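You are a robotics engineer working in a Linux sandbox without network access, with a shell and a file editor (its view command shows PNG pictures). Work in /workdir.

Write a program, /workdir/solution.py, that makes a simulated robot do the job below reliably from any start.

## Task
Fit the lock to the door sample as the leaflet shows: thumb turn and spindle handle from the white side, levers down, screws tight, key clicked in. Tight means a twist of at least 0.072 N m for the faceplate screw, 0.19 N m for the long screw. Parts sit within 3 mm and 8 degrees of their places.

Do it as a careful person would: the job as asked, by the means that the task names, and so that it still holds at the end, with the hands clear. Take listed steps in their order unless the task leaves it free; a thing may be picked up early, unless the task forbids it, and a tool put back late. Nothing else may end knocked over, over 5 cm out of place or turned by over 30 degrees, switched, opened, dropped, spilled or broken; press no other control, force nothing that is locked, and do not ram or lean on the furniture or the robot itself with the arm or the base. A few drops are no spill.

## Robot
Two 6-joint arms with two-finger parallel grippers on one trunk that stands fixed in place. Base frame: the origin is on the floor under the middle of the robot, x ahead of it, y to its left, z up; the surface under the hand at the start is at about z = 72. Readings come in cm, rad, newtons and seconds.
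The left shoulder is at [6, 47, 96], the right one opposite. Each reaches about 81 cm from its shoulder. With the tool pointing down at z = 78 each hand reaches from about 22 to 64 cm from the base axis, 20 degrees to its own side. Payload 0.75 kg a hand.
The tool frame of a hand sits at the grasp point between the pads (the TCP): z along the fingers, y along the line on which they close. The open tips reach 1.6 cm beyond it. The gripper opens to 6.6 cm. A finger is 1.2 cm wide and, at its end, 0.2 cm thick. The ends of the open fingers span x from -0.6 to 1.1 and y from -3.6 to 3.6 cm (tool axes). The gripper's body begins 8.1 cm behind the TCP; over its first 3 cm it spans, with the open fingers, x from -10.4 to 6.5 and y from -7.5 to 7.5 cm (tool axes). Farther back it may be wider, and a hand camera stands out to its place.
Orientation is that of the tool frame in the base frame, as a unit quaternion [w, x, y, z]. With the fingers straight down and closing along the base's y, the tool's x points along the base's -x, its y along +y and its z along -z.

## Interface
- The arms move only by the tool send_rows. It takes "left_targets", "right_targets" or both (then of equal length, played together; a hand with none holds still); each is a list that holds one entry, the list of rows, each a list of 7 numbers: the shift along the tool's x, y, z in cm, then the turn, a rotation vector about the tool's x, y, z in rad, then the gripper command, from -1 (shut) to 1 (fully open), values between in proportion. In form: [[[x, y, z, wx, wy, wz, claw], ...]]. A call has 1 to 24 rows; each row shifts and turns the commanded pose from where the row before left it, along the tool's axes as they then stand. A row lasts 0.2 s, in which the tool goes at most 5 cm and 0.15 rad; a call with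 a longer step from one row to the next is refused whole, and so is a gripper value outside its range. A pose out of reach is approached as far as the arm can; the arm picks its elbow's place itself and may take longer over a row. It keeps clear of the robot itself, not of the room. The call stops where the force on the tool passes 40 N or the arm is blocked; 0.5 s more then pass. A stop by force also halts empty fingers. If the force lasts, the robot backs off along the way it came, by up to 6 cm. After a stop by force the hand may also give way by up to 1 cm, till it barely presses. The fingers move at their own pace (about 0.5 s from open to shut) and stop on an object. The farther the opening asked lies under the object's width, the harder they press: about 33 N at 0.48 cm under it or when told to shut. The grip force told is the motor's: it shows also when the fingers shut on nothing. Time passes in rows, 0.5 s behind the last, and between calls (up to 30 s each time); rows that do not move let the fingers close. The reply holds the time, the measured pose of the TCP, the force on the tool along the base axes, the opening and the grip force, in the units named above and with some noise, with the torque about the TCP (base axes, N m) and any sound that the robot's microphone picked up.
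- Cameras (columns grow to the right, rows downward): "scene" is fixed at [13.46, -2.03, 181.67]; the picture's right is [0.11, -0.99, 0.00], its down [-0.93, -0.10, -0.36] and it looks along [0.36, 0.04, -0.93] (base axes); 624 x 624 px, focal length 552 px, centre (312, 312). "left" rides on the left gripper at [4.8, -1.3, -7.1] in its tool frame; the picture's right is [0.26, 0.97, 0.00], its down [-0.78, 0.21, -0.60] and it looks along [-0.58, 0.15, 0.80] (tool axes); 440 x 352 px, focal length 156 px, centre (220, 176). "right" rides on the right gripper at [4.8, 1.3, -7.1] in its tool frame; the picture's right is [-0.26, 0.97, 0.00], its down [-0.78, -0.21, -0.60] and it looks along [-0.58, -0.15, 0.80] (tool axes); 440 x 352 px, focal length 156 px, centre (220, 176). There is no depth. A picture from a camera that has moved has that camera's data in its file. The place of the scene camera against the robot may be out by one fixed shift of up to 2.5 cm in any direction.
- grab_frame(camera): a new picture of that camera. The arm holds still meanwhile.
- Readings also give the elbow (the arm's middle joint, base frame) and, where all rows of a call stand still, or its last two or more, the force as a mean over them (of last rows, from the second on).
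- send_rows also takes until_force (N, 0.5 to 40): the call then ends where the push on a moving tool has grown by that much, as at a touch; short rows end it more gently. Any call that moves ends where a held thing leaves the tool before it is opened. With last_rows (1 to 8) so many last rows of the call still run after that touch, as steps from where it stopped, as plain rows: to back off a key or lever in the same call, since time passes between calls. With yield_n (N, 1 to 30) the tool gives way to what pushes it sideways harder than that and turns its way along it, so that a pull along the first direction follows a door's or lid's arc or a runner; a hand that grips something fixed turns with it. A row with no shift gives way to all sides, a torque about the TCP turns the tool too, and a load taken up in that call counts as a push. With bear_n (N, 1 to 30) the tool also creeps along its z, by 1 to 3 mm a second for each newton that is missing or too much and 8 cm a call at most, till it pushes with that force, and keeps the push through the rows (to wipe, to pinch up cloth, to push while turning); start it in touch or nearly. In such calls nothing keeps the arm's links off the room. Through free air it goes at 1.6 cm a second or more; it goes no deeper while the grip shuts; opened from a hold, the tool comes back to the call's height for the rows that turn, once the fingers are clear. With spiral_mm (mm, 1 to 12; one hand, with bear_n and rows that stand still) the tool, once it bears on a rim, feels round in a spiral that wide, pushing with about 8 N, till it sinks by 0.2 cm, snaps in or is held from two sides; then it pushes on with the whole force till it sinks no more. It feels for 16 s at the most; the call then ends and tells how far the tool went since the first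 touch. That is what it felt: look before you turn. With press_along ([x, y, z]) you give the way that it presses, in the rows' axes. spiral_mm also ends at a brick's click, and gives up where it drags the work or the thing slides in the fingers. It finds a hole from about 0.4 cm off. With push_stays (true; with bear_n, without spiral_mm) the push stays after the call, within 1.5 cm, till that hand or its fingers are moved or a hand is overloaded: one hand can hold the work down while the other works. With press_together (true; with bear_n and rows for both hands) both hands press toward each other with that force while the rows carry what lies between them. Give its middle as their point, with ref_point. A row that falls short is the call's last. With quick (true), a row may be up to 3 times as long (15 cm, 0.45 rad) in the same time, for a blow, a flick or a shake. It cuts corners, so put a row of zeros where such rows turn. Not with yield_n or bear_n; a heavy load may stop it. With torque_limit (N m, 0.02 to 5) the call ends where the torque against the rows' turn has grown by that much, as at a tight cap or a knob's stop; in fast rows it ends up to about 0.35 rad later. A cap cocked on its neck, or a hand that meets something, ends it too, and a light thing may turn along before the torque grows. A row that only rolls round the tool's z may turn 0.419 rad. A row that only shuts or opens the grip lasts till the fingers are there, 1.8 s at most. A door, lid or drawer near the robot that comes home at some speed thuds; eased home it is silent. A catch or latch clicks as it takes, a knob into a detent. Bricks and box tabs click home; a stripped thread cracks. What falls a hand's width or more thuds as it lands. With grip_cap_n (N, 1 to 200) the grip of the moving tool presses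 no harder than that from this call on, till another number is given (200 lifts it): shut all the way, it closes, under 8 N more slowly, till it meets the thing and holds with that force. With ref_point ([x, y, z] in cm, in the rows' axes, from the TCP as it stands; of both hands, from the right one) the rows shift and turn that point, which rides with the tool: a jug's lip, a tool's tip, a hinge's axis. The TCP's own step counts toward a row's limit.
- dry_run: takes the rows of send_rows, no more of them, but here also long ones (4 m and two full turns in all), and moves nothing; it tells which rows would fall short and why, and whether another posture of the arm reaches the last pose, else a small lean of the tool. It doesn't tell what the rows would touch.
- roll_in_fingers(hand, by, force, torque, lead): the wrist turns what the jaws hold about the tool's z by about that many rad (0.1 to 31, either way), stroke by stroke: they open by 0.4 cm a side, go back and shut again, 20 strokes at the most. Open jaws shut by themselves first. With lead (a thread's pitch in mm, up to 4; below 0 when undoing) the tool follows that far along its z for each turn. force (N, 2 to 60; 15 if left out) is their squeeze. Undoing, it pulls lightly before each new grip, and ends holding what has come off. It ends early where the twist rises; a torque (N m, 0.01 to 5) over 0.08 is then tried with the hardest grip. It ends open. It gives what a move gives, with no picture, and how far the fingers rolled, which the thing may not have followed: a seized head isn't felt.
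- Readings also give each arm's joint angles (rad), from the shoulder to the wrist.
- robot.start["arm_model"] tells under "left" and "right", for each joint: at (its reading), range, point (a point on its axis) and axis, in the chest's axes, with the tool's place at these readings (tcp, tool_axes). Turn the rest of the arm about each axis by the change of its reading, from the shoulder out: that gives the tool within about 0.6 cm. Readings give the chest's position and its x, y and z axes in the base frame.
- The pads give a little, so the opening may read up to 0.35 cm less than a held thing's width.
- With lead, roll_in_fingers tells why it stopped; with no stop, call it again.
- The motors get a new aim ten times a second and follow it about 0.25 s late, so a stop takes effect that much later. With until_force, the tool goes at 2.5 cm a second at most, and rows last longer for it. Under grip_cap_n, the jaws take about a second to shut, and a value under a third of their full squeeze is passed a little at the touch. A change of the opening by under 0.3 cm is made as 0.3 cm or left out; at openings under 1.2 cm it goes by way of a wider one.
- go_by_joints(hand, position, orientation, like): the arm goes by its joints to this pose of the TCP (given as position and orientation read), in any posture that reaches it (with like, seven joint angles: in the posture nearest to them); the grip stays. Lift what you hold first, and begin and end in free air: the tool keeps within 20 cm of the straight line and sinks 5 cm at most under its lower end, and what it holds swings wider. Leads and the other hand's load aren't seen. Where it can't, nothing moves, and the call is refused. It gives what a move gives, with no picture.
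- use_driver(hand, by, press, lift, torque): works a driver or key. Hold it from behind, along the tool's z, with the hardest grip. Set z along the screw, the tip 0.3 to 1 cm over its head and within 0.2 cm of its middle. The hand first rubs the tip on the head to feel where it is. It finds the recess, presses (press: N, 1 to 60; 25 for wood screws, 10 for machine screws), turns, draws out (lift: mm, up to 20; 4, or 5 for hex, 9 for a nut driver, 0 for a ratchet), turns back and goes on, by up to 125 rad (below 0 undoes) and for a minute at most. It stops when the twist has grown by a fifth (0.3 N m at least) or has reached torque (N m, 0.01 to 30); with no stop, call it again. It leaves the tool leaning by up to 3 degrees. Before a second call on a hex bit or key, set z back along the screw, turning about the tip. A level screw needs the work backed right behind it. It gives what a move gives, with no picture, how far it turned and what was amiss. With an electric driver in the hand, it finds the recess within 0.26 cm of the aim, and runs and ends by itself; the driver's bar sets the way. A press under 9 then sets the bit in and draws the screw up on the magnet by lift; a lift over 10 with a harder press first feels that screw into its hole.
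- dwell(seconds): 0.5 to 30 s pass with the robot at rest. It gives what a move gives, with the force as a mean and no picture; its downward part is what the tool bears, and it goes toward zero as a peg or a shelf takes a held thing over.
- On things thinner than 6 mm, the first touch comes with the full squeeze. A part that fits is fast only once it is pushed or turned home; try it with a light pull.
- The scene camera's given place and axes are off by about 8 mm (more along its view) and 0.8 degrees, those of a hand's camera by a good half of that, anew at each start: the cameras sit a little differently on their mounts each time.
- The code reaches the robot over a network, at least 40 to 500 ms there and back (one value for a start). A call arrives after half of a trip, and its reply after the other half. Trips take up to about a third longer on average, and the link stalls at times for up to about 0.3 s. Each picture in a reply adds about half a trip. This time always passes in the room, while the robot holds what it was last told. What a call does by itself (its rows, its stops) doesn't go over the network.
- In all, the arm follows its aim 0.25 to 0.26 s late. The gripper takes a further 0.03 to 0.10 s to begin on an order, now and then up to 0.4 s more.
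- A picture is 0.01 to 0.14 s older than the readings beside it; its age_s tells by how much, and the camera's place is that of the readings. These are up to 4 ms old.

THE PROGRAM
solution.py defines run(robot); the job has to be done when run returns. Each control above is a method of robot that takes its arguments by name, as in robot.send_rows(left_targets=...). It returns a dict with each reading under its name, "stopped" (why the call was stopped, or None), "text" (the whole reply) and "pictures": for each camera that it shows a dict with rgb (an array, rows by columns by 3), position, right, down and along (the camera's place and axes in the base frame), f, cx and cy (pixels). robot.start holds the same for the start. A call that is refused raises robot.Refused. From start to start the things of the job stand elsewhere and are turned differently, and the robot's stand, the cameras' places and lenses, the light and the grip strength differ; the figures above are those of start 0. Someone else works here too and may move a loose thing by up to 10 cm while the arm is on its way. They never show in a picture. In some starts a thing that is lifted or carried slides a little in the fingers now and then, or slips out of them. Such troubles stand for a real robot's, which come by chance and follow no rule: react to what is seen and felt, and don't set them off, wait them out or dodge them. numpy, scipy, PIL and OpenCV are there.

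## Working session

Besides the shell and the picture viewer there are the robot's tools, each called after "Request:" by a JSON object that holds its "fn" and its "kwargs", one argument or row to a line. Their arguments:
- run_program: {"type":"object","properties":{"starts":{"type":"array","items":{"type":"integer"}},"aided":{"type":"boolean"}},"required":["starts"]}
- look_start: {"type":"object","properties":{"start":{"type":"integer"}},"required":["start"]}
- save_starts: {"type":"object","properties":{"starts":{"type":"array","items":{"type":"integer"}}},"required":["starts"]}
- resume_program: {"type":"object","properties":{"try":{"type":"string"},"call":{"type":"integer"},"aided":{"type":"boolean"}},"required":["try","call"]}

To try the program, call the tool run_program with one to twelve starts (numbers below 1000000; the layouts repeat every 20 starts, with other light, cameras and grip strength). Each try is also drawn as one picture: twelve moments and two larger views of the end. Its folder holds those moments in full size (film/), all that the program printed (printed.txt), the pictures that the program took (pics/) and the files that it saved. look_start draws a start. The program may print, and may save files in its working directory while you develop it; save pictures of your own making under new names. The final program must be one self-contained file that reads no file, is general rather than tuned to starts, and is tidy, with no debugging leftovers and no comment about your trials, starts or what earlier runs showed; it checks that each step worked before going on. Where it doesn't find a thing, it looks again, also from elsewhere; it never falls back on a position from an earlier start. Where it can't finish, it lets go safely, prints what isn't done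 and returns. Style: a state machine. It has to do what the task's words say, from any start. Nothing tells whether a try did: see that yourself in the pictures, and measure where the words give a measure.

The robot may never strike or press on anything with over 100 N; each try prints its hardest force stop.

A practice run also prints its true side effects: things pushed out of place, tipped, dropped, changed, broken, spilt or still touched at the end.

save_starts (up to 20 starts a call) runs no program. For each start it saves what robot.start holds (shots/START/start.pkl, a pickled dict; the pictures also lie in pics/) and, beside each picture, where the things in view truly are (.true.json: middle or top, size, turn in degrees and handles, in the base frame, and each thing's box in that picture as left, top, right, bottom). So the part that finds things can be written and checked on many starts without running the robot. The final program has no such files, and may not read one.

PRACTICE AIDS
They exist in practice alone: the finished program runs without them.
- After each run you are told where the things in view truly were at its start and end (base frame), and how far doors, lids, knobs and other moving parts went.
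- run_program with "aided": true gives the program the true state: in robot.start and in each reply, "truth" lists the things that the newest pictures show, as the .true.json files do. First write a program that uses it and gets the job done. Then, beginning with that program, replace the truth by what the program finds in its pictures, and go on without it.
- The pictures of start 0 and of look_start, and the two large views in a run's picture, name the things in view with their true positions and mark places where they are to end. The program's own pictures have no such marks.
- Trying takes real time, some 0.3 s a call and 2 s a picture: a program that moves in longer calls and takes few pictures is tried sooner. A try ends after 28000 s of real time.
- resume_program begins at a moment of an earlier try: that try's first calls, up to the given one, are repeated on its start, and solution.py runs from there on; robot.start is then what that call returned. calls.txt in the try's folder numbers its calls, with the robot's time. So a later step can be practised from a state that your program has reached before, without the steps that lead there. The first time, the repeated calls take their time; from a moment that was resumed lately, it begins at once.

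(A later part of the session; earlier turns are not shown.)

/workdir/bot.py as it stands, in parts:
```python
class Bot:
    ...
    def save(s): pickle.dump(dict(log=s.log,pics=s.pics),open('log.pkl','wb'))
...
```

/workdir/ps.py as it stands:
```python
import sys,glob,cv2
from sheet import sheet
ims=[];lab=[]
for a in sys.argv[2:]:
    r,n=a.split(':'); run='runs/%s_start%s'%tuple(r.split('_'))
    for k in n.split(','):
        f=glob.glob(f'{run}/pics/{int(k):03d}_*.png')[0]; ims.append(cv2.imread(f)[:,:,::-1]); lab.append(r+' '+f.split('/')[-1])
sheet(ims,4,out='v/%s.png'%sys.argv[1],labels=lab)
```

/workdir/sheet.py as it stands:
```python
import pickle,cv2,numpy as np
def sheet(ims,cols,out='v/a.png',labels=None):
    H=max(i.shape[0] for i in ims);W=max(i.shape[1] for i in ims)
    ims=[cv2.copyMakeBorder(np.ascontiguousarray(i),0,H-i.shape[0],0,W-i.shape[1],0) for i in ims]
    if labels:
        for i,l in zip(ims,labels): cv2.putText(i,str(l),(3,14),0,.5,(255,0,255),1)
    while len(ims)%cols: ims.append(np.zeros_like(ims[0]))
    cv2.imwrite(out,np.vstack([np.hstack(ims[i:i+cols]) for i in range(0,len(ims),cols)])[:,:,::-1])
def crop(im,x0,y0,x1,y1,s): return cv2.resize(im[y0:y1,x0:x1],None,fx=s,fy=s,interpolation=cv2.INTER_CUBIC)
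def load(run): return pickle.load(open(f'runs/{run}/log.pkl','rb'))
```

View /workdir/v/a.png

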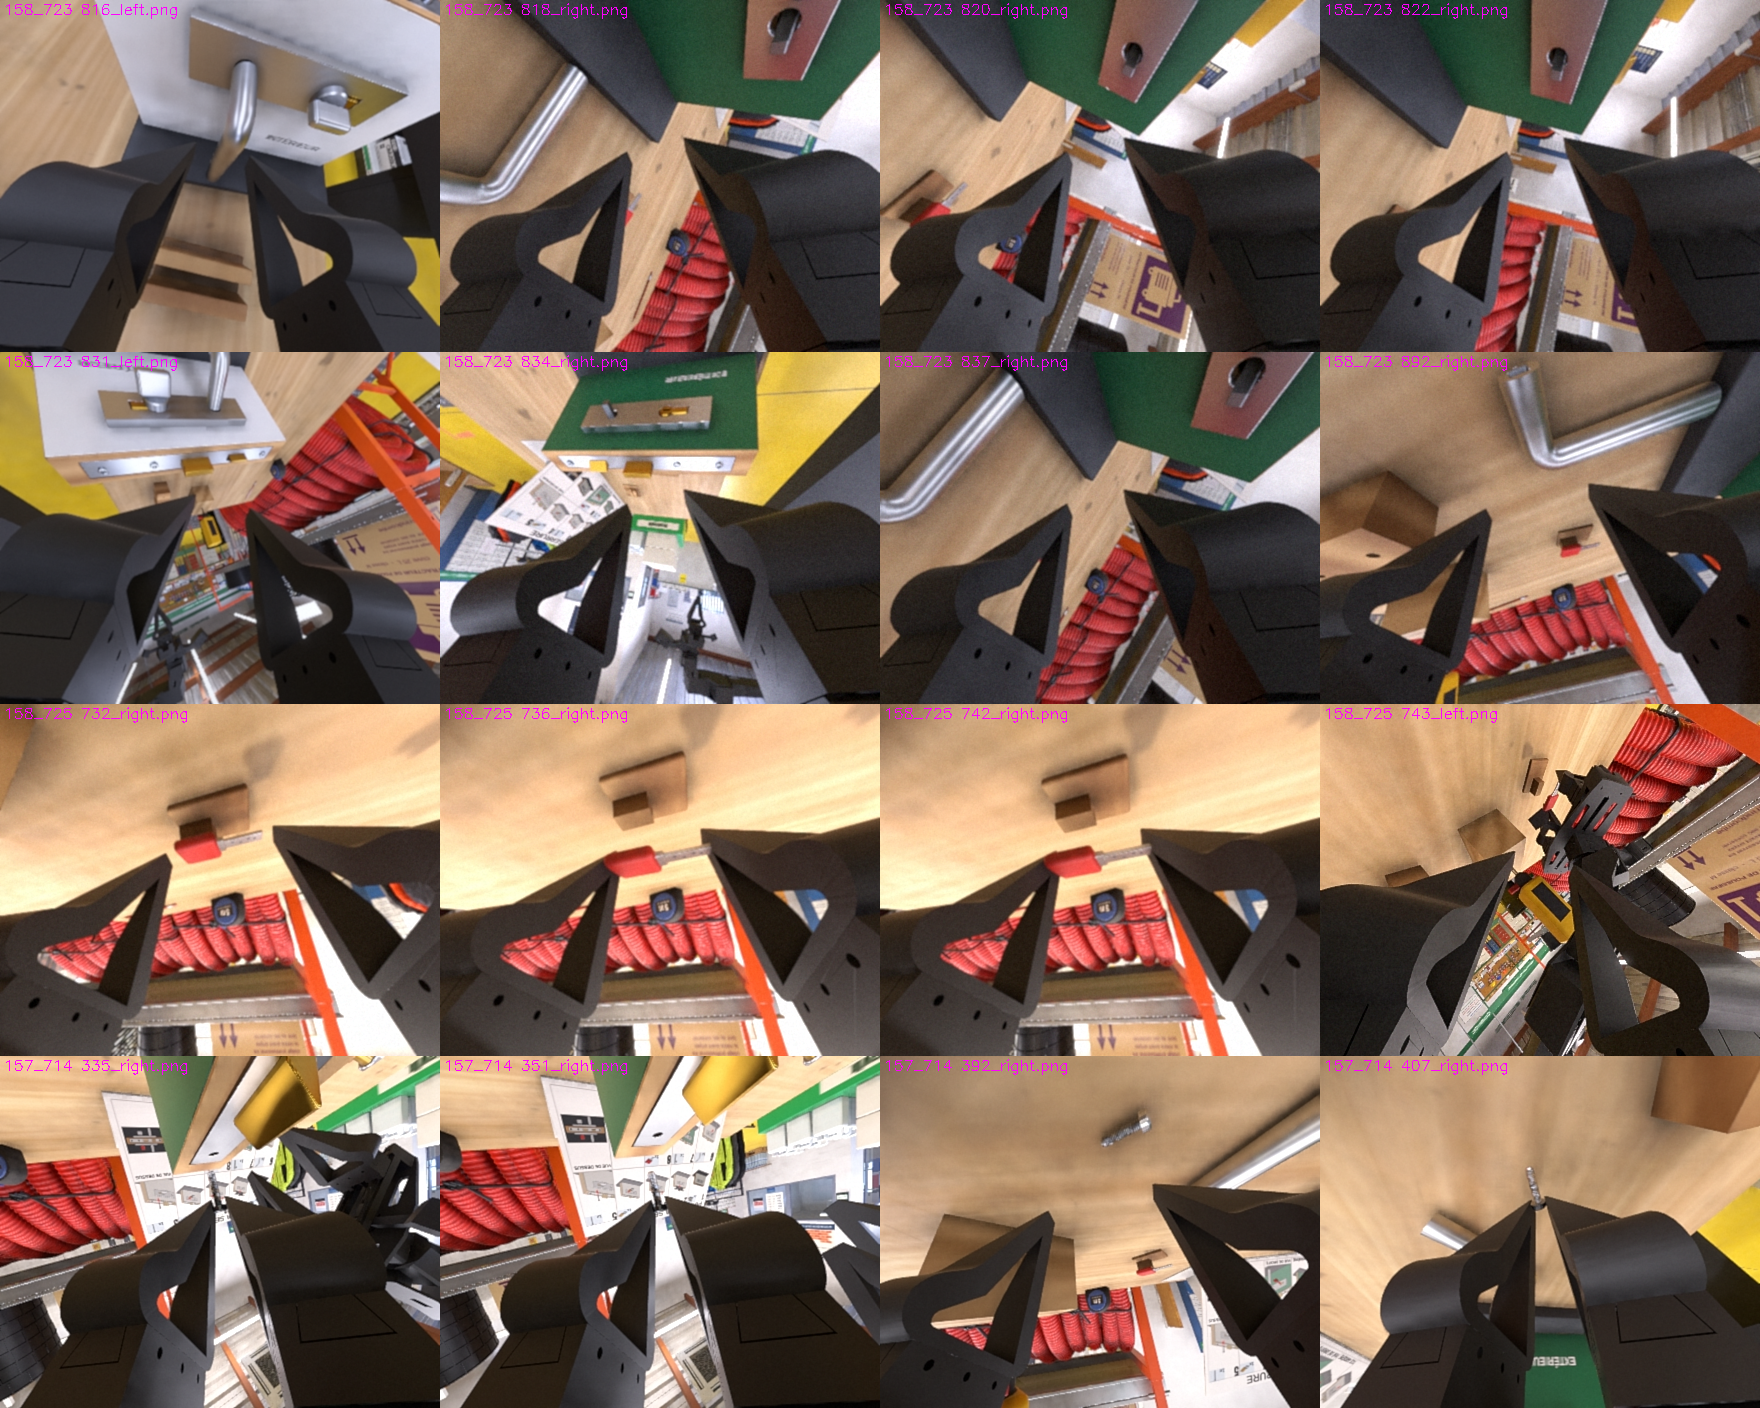

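Request:
{"fn": "run_program", "kwargs": {
  "starts": [728,729,730,731,732,733]
}}

```text
start 728: the program ran to its end; ended at 1289 s after 725 calls; force stops 0; side effects: none; picture: runs/159_start728/film.png
truly, at the start (base frame, cm): mortise lock middle [60.7, 16.6, 77.5], turned -74.0 degrees; lock cylinder middle [67.3, 31.0, 74.5], turned -149.0 degrees; spindle handle middle [46.4, 33.2, 72.9], turned -20.0 degrees; socket handle middle [49.7, -28.2, 72.9], turned 20.0 degrees; door key middle [55.2, -18.8, 74.4], turned -80.0 degrees; faceplate screw middle [54.6, -37.5, 76.8], turned -103.0 degrees; faceplate screw middle [53.7, -41.4, 76.8], turned -103.0 degrees; long screw middle [52.8, -45.3, 75.4], turned -103.0 degrees; door sample middle [57.0, -5.0, 81.2], turned -90.0 degrees; key rest middle [55.3, -18.9, 73.0], turned -80.0 degrees; screw stand middle [53.7, -41.4, 74.2], turned -103.0 degrees; electric cross screwdriver middle [70.2, -37.1, 87.9], turned -90.0 degrees; way bar (green end pushed in: it drives in; red: o middle [69.7, -37.1, 82.8], slid to 0.5 (shut -0.5, open 0.5); lock holder middle [60.7, 16.6, 74.0], turned -74.0 degrees; electric cross screwdriver shaft middle [70.3, -37.1, 77.5], turned to -0.0 degrees (shut 0.0, open 360.0); tool block middle [70.3, -37.1, 75.5], turned -90.0 degrees
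truly, at the end (base frame, cm): mortise lock middle [55.0, -4.8, 87.7], turned -89.0 degrees; lock cylinder middle [51.0, -3.1, 85.4], turned -91.0 degrees; spindle handle middle [58.4, -2.7, 80.5], turned -88.0 degrees; socket handle middle [58.6, -10.4, 80.5], turned 2.0 degrees; door key middle [51.6, -8.0, 85.5], turned -170.0 degrees; faceplate screw middle [44.8, -5.0, 89.7], turned 109.0 degrees; faceplate screw middle [65.0, -4.6, 89.7], turned -151.0 degrees; long screw middle [49.8, -4.8, 88.0], turned -104.0 degrees; screw stand middle [53.7, -41.4, 74.2], turned -102.0 degrees; electric cross screwdriver middle [70.2, -36.9, 87.9], turned -99.0 degrees; way bar (green end pushed in: it drives in; red: o middle [69.7, -36.9, 82.8], slid to 0.5 (shut -0.5, open 0.5)
truly, parts that move: way bar (green end pushed in: it drives in; red: o slides from -5 (shut) to 5 (open) mm: 5 at the start, 5 to 5 on the way, 5 at the end; electric cross screwdriver shaft turns from 0 (shut) to 360 (open) degrees: -0 at the start, -6861.2 to -0 on the way, -6861.1 at the end
The lock is fitted.

start 729: the program ran to its end; ended at 1630 s after 888 calls; force stops 0; side effects: none; picture: runs/159_start729/film.png
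truly, at the start (base frame, cm): mortise lock middle [53.4, 19.5, 77.5], turned -100.0 degrees; lock cylinder middle [57.4, 38.4, 74.5], turned -123.0 degrees; spindle handle middle [40.6, 34.6, 72.9], turned -32.0 degrees; socket handle middle [44.9, -19.2, 72.9], turned 33.0 degrees; door key middle [59.3, -14.9, 74.4], turned -119.0 degrees; faceplate screw middle [48.2, -33.7, 76.8], turned -104.0 degrees; faceplate screw middle [47.3, -37.6, 76.8], turned -104.0 degrees; long screw middle [46.3, -41.5, 75.4], turned -104.0 degrees; lock holder middle [53.4, 19.5, 74.0], turned -100.0 degrees; door sample middle [52.0, 0.0, 81.2], turned -90.0 degrees; key rest middle [59.2, -15.0, 73.0], turned -119.0 degrees; screw stand middle [47.3, -37.6, 74.2], turned -104.0 degrees; cylinder rest middle [58.3, 37.8, 73.0], turned -56.0 degrees; electric cross screwdriver middle [65.7, -34.1, 87.9], turned -88.0 degrees; way bar (green end pushed in: it drives in; red: o middle [65.2, -34.1, 82.8], slid to 0.5 (shut -0.5, open 0.5); electric cross screwdriver shaft middle [65.7, -34.1, 77.5], turned to -0.0 degrees (shut 0.0, open 360.0)
truly, at the end (base frame, cm): mortise lock middle [50.5, 0.3, 87.7], turned -90.0 degrees; lock cylinder middle [46.5, 1.9, 85.4], turned -92.0 degrees; spindle handle middle [53.9, 2.3, 80.5], turned -97.0 degrees; socket handle middle [54.0, -5.4, 80.5], turned 0.0 degrees; door key middle [47.0, -3.0, 85.5], turned -168.0 degrees; faceplate screw middle [40.3, 0.2, 89.7], turned 147.0 degrees; long screw middle [45.3, 0.2, 88.0], turned 170.0 degrees; screw stand middle [47.1, -37.6, 74.2], turned -102.0 degrees; electric cross screwdriver middle [65.7, -33.7, 87.9], turned -96.0 degrees; way bar (green end pushed in: it drives in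; red: o middle [65.3, -33.8, 82.8], slid to 0.5 (shut -0.5, open 0.5); cylinder rest middle [58.4, 37.8, 73.0], turned -56.0 degrees; lock holder middle [53.4, 19.5, 74.0], turned -100.0 degrees; electric cross screwdriver shaft middle [65.9, -33.9, 77.5], turned to -10600.2 degrees (shut 0.0, open 360.0)
truly, parts that move: way bar (green end pushed in: it drives in; red: o slides from -5 (shut) to 5 (open) mm: 5 at the start, 5 to 5 on the way, 5 at the end; electric cross screwdriver shaft turns from 0 (shut) to 360 (open) degrees: -0 at the start, -10600.2 to -0 on the way, -10600.2 at the end
Could not put the spindle handle in from the white side: stopped in row 6 (left hand): the held thing left the tool; the commanded pose is now the measured one
Could not put the spindle handle in from the white side: the spindle handle is not where it was
The lock is fitted.

start 730: the program ran to its end; ended at 1434 s after 787 calls; force stops 0; side effects: none; picture: runs/159_start730/film.png
truly, at the start (base frame, cm): mortise lock middle [62.8, 24.8, 77.5], turned -68.0 degrees; lock cylinder middle [61.4, 44.5, 74.5], turned -145.0 degrees; spindle handle middle [48.2, 42.7, 72.9], turned 23.0 degrees; socket handle middle [39.9, -11.5, 72.9], turned 16.0 degrees; door key middle [53.3, -18.4, 74.4], turned -99.0 degrees; door sample middle [57.0, 5.0, 81.2], turned -90.0 degrees; electric cross screwdriver middle [56.2, -29.6, 87.9], turned -74.0 degrees; way bar (green end pushed in: it drives in; red: o middle [55.8, -29.8, 82.8], slid to 0.5 (shut -0.5, open 0.5); screw stand middle [44.0, -32.1, 74.2], turned -51.0 degrees; key rest middle [53.2, -18.6, 73.0], turned -99.0 degrees; lock holder middle [62.8, 24.8, 74.0], turned -68.0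 degrees; electric cross screwdriver shaft middle [56.3, -29.6, 77.5], turned to -0.0 degrees (shut 0.0, open 360.0)
truly, at the end (base frame, cm): mortise lock middle [54.9, 5.0, 87.7], turned -90.0 degrees; lock cylinder middle [50.9, 6.7, 85.4], turned -92.0 degrees; spindle handle middle [58.4, 6.9, 80.5], turned 97.0 degrees; socket handle middle [58.3, -0.7, 80.5], turned 0.0 degrees; door key middle [51.3, 1.8, 85.5], turned -169.0 degrees; faceplate screw middle [44.8, 5.0, 89.7], turned -96.0 degrees; faceplate screw middle [65.0, 5.0, 89.7], turned -79.0 degrees; long screw middle [49.7, 5.0, 88.0], turned -90.0 degrees; electric cross screwdriver middle [56.5, -29.7, 87.9], turned -82.0 degrees; screw stand middle [44.1, -32.1, 74.2], turned -51.0 degrees; tool block middle [56.3, -29.5, 75.5], turned -74.0 degrees
truly, parts that move: way bar (green end pushed in: it drives in; red: o slides from -5 (shut) to 5 (open) mm: 5 at the start, 5 to 5 on the way, 5 at the end; electric cross screwdriver shaft turns from 0 (shut) to 360 (open) degrees: -0 at the start, -6765.7 to -0 on the way, -6765.6 at the end
Could not put the spindle handle in from the white side: the spindle handle has slipped
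The lock is fitted.

start 731: the program ran to its end; ended at 1245 s after 720 calls; force stops 0; side effects: none; picture: runs/159_start731/film.png
truly, at the start (base frame, cm): mortise lock middle [42.3, 16.6, 77.5], turned -102.0 degrees; lock cylinder middle [54.2, 43.0, 74.5], turned -178.0 degrees; spindle handle middle [41.7, 34.7, 72.9], turned 2.0 degrees; socket handle middle [47.4, -21.6, 72.9], turned 7.0 degrees; door key middle [67.6, -18.3, 74.4], turned -93.0 degrees; faceplate screw middle [46.7, -34.6, 76.8], turned -95.0 degrees; faceplate screw middle [46.3, -38.6, 76.8], turned -95.0 degrees; long screw middle [46.0, -42.6, 75.4], turned -95.0 degrees; lock holder middle [42.3, 16.6, 74.0], turned -102.0 degrees; door sample middle [52.0, 0.0, 81.2], turned -90.0 degrees; screw stand middle [46.3, -38.6, 74.2], turned -95.0 degrees; electric cross screwdriver middle [67.1, -33.2, 87.9], turned -109.0 degrees
truly, at the end (base frame, cm): mortise lock middle [50.5, -1.5, 87.7], turned -90.0 degrees; lock cylinder middle [46.5, 0.1, 85.4], turned -93.0 degrees; spindle handle middle [54.0, 0.4, 80.5], turned -91.0 degrees; socket handle middle [53.9, -7.2, 80.5], turned 0.0 degrees; door key middle [46.9, -4.7, 85.5], turned -169.0 degrees; faceplate screw middle [40.3, -1.4, 89.7], turned -73.0 degrees; faceplate screw middle [60.5, -1.6, 89.7], turned 128.0 degrees; long screw middle [45.3, -1.5, 88.0], turned 167.0 degrees; screw stand middle [46.3, -38.6, 74.2], turned -95.0 degrees; electric cross screwdriver middle [67.2, -33.1, 87.9], turned -110.0 degrees; cylinder rest middle [54.2, 42.0, 73.0], turned -111.0 degrees; way bar (green end pushed in: it drives in; red: o middle [66.8, -33.0, 82.8], slid to 0.5 (shut -0.5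, open 0.5); lock holder middle [42.3, 16.6, 74.0], turned -102.0 degrees
truly, parts that move: way bar (green end pushed in: it drives in; red: o slides from -5 (shut) to 5 (open) mm: 5 at the start, 5 to 5 on the way, 5 at the end; electric cross screwdriver shaft turns from 0 (shut) to 360 (open) degrees: -0 at the start, -6859.6 to -0 on the way, -6859.6 at the end
The lock is fitted.

start 732: the program ran to its end; ended at 1390 s after 745 calls; force stops 0; side effects: none; picture: runs/159_start732/film.png
truly, at the start (base frame, cm): mortise lock middle [39.9, 17.8, 77.5], turned -106.0 degrees; lock cylinder middle [56.3, 26.3, 74.5], turned -143.0 degrees; spindle handle middle [37.3, 38.8, 72.9], turned -8.0 degrees; socket handle middle [41.2, -18.1, 72.9], turned -10.0 degrees; door key middle [54.8, -20.4, 74.4], turned -53.0 degrees; faceplate screw middle [48.7, -28.5, 76.8], turned -111.0 degrees; faceplate screw middle [47.3, -32.2, 76.8], turned -111.0 degrees; long screw middle [45.9, -36.0, 75.4], turned -111.0 degrees; lock holder middle [39.9, 17.8, 74.0], turned -106.0 degrees; door sample middle [52.0, 0.0, 81.2], turned -90.0 degrees; screw stand middle [47.3, -32.2, 74.2], turned -111.0 degrees; key rest middle [54.9, -20.5, 73.0], turned -53.0 degrees; electric cross screwdriver middle [66.4, -36.1, 87.9], turned -69.0 degrees
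truly, at the end (base frame, cm): mortise lock middle [50.2, -0.3, 87.7], turned -90.0 degrees; lock cylinder middle [46.2, 1.4, 85.4], turned -92.0 degrees; spindle handle middle [53.6, 1.8, 80.5], turned -84.0 degrees; socket handle middle [53.6, -5.9, 80.5], turned 2.0 degrees; door key middle [46.7, -3.6, 85.5], turned -161.0 degrees; faceplate screw middle [40.0, -0.2, 89.7], turned 177.0 degrees; faceplate screw middle [60.2, -0.2, 89.7], turned -133.0 degrees; long screw middle [45.0, -0.3, 88.0], turned 169.0 degrees; screw stand middle [47.3, -32.3, 74.2], turned -111.0 degrees; electric cross screwdriver middle [66.4, -36.1, 87.9], turned -61.0 degrees; way bar (green end pushed in: it drives in; red: o middle [66.0, -36.3, 82.8], slid to 0.5 (shut -0.5, open 0.5); lock holder middle [39.9, 17.8, 74.0], turned -105.0 degrees; cylinder rest middle [56.9, 25.5, 73.0], turned -76.0 degrees
truly, parts that move: way bar (green end pushed in: it drives in; red: o slides from -5 (shut) to 5 (open) mm: 5 at the start, 5 to 5 on the way, 5 at the end; electric cross screwdriver shaft turns from 0 (shut) to 360 (open) degrees: -0 at the start, -6857 to -0 on the way, -6856.9 at the end
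The lock is fitted.

start 733: the program ran to its end; ended at 1481 s after 801 calls; force stops 0; side effects: none; picture: runs/159_start733/film.png
truly, at the start (base frame, cm): mortise lock middle [55.0, 16.9, 77.5], turned -77.0 degrees; lock cylinder middle [58.9, 38.3, 74.5], turned 167.0 degrees; spindle handle middle [39.2, 31.4, 72.9], turned -8.0 degrees; socket handle middle [52.8, -22.2, 72.9], turned -16.0 degrees; door key middle [70.2, -19.8, 74.4], turned -86.0 degrees; faceplate screw middle [48.0, -34.1, 76.8], turned -104.0 degrees; faceplate screw middle [47.0, -38.0, 76.8], turned -104.0 degrees; long screw middle [46.1, -41.9, 75.4], turned -104.0 degrees; lock holder middle [55.0, 16.9, 74.0], turned -77.0 degrees; door sample middle [57.0, -5.0, 81.2], turned -90.0 degrees; screw stand middle [47.0, -38.0, 74.2], turned -104.0 degrees; electric cross screwdriver middle [64.8, -35.8, 87.9], turned -71.0 degrees
truly, at the end (base frame, cm): mortise lock middle [55.2, -4.9, 87.7], turned -90.0 degrees; lock cylinder middle [51.1, -3.2, 85.4], turned -91.0 degrees; spindle handle middle [58.6, -2.9, 80.5], turned -85.0 degrees; socket handle middle [58.6, -10.6, 80.5], turned 135.0 degrees; door key middle [51.7, -8.1, 85.5], turned -166.0 degrees; faceplate screw middle [45.0, -5.0, 89.7], turned -128.0 degrees; faceplate screw middle [65.2, -4.8, 89.7], turned 155.0 degrees; long screw middle [50.0, -4.9, 88.0], turned 171.0 degrees; screw stand middle [47.0, -38.0, 74.2], turned -105.0 degrees; electric cross screwdriver middle [65.0, -36.0, 87.9], turned -64.0 degrees; way bar (green end pushed in: it drives in; red: o middle [64.6, -36.1, 82.8], slid to 0.5 (shut -0.5, open 0.5); cylinder rest middle [58.6, 37.2, 73.0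], turned -126.0 degrees
truly, parts that move: way bar (green end pushed in: it drives in; red: o slides from -5 (shut) to 5 (open) mm: 5 at the start, 5 to 5 on the way, 5 at the end; electric cross screwdriver shaft turns from 0 (shut) to 360 (open) degrees: -0 at the start, -6944.6 to -0 on the way, -6944.6 at the end
The lock is fitted.
```

```bash
cd /workdir; A=""; for s in 728 729 730 731 732 733; do L=$(ls runs/159_start$s/pics/*.png | xargs -n1 basename | sort -n | tail -2 | cut -d_ -f1 | tr '\n' ',' | sed 's/,$//'); A="$A 159_$s:$L"; done; python3 ps.py b $A; cmp solution.py old/final_157.py && echo same; wc -l solution.py
```

```text
same
2911 solution.py
```

View /workdir/v/b.png

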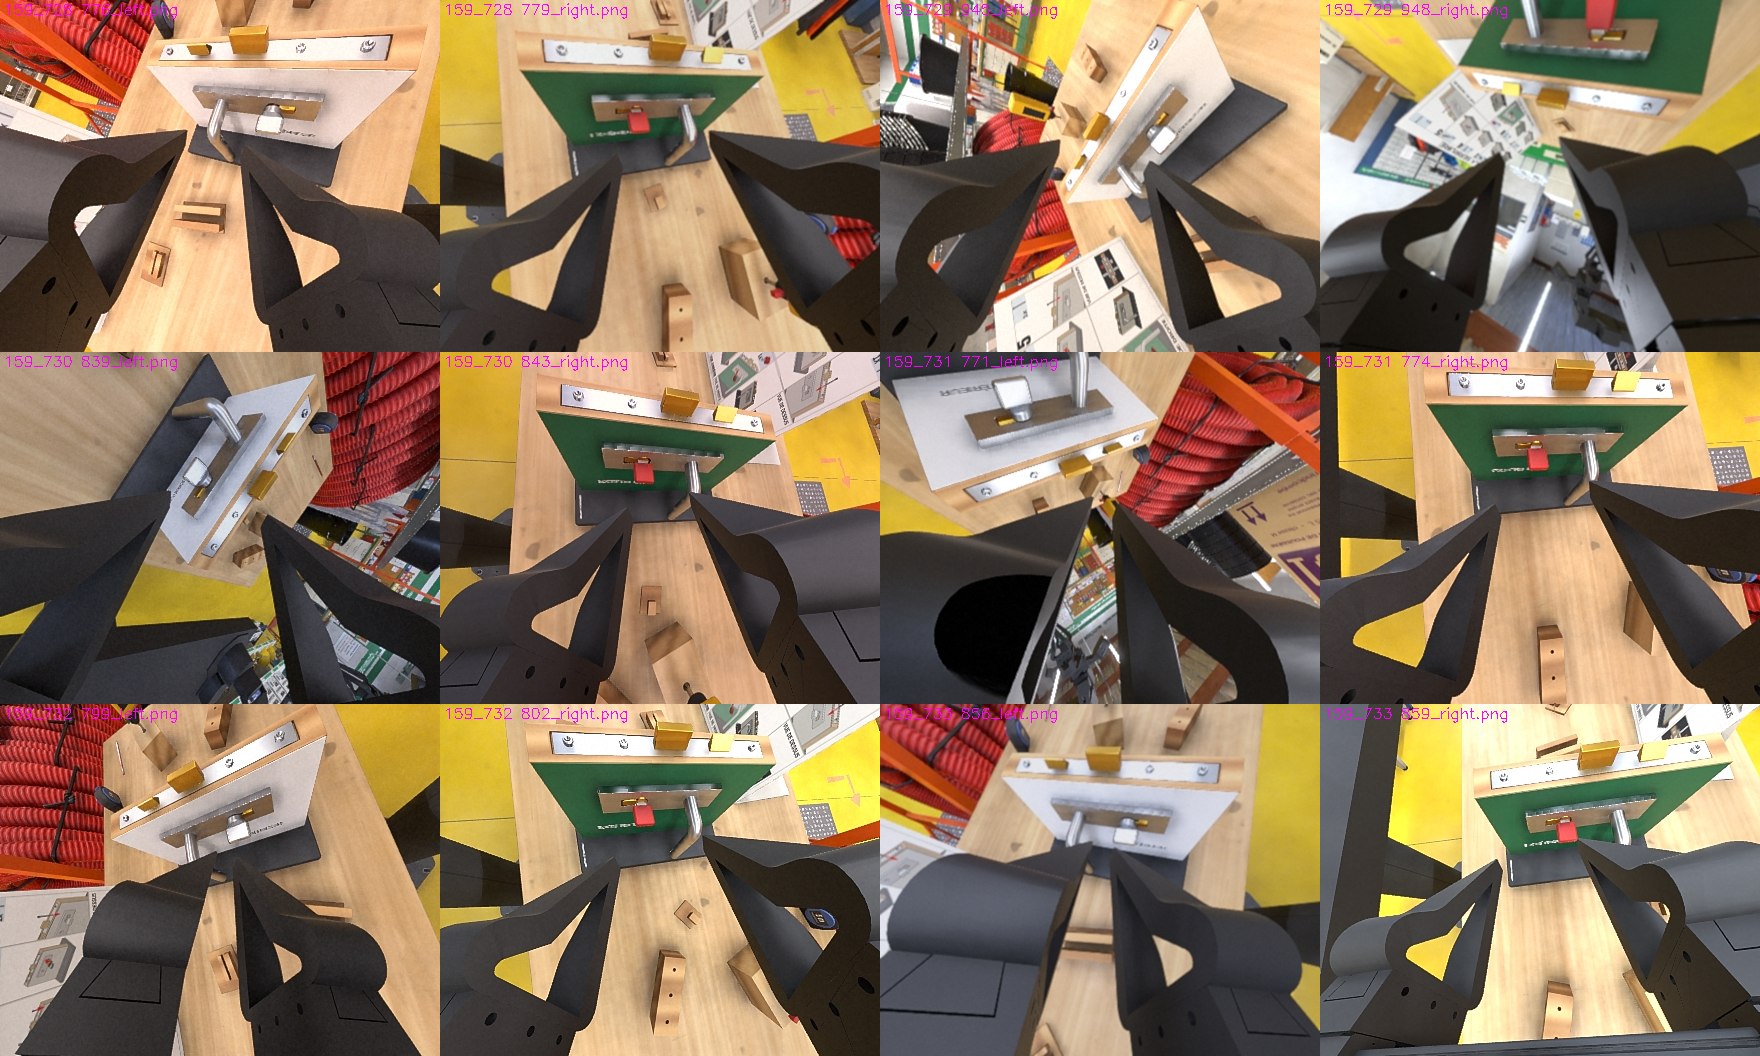

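```bash
cd /workdir; ls runs/159_start729 runs/159_start729/film; tail -40 runs/159_start729/printed.txt
```

```text
runs/159_start729:
calls.txt
film
film.png
pics
printed.txt
solution.py

runs/159_start729/film:
00_0s.png
01_49s.png
02_86s.png
03_165s.png
04_267s.png
05_371s.png
06_582s.png
07_761s.png
08_940s.png
09_1164s.png
10_1370s.png
11_1630s.png
Could not put the spindle handle in from the white side: stopped in row 6 (left hand): the held thing left the tool; the commanded pose is now the measured one
Could not put the spindle handle in from the white side: the spindle handle is not where it was
The lock is fitted.
```

```bash
cd /workdir; python3 -c "
from PIL import Image
a=Image.open('runs/159_start729/pics/948_right.png').crop((130,50,370,140)).resize((1200,450),Image.LANCZOS)
b=Image.open('runs/159_start729/pics/945_left.png').crop((165,120,255,210)).resize((450,450),Image.LANCZOS)
c=Image.new('RGB',(1650,450)); c.paste(a,(0,0)); c.paste(b,(1200,0)); c.save('v/z729.png')"
```

```text
(no output)
```

View /workdir/v/z729.png

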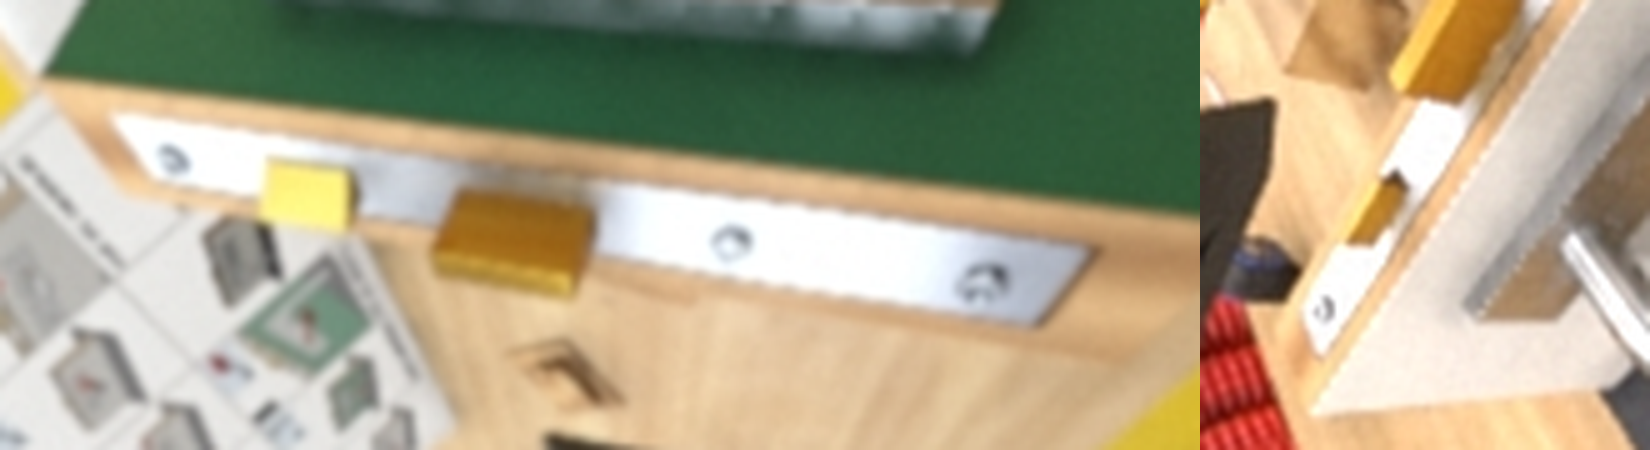

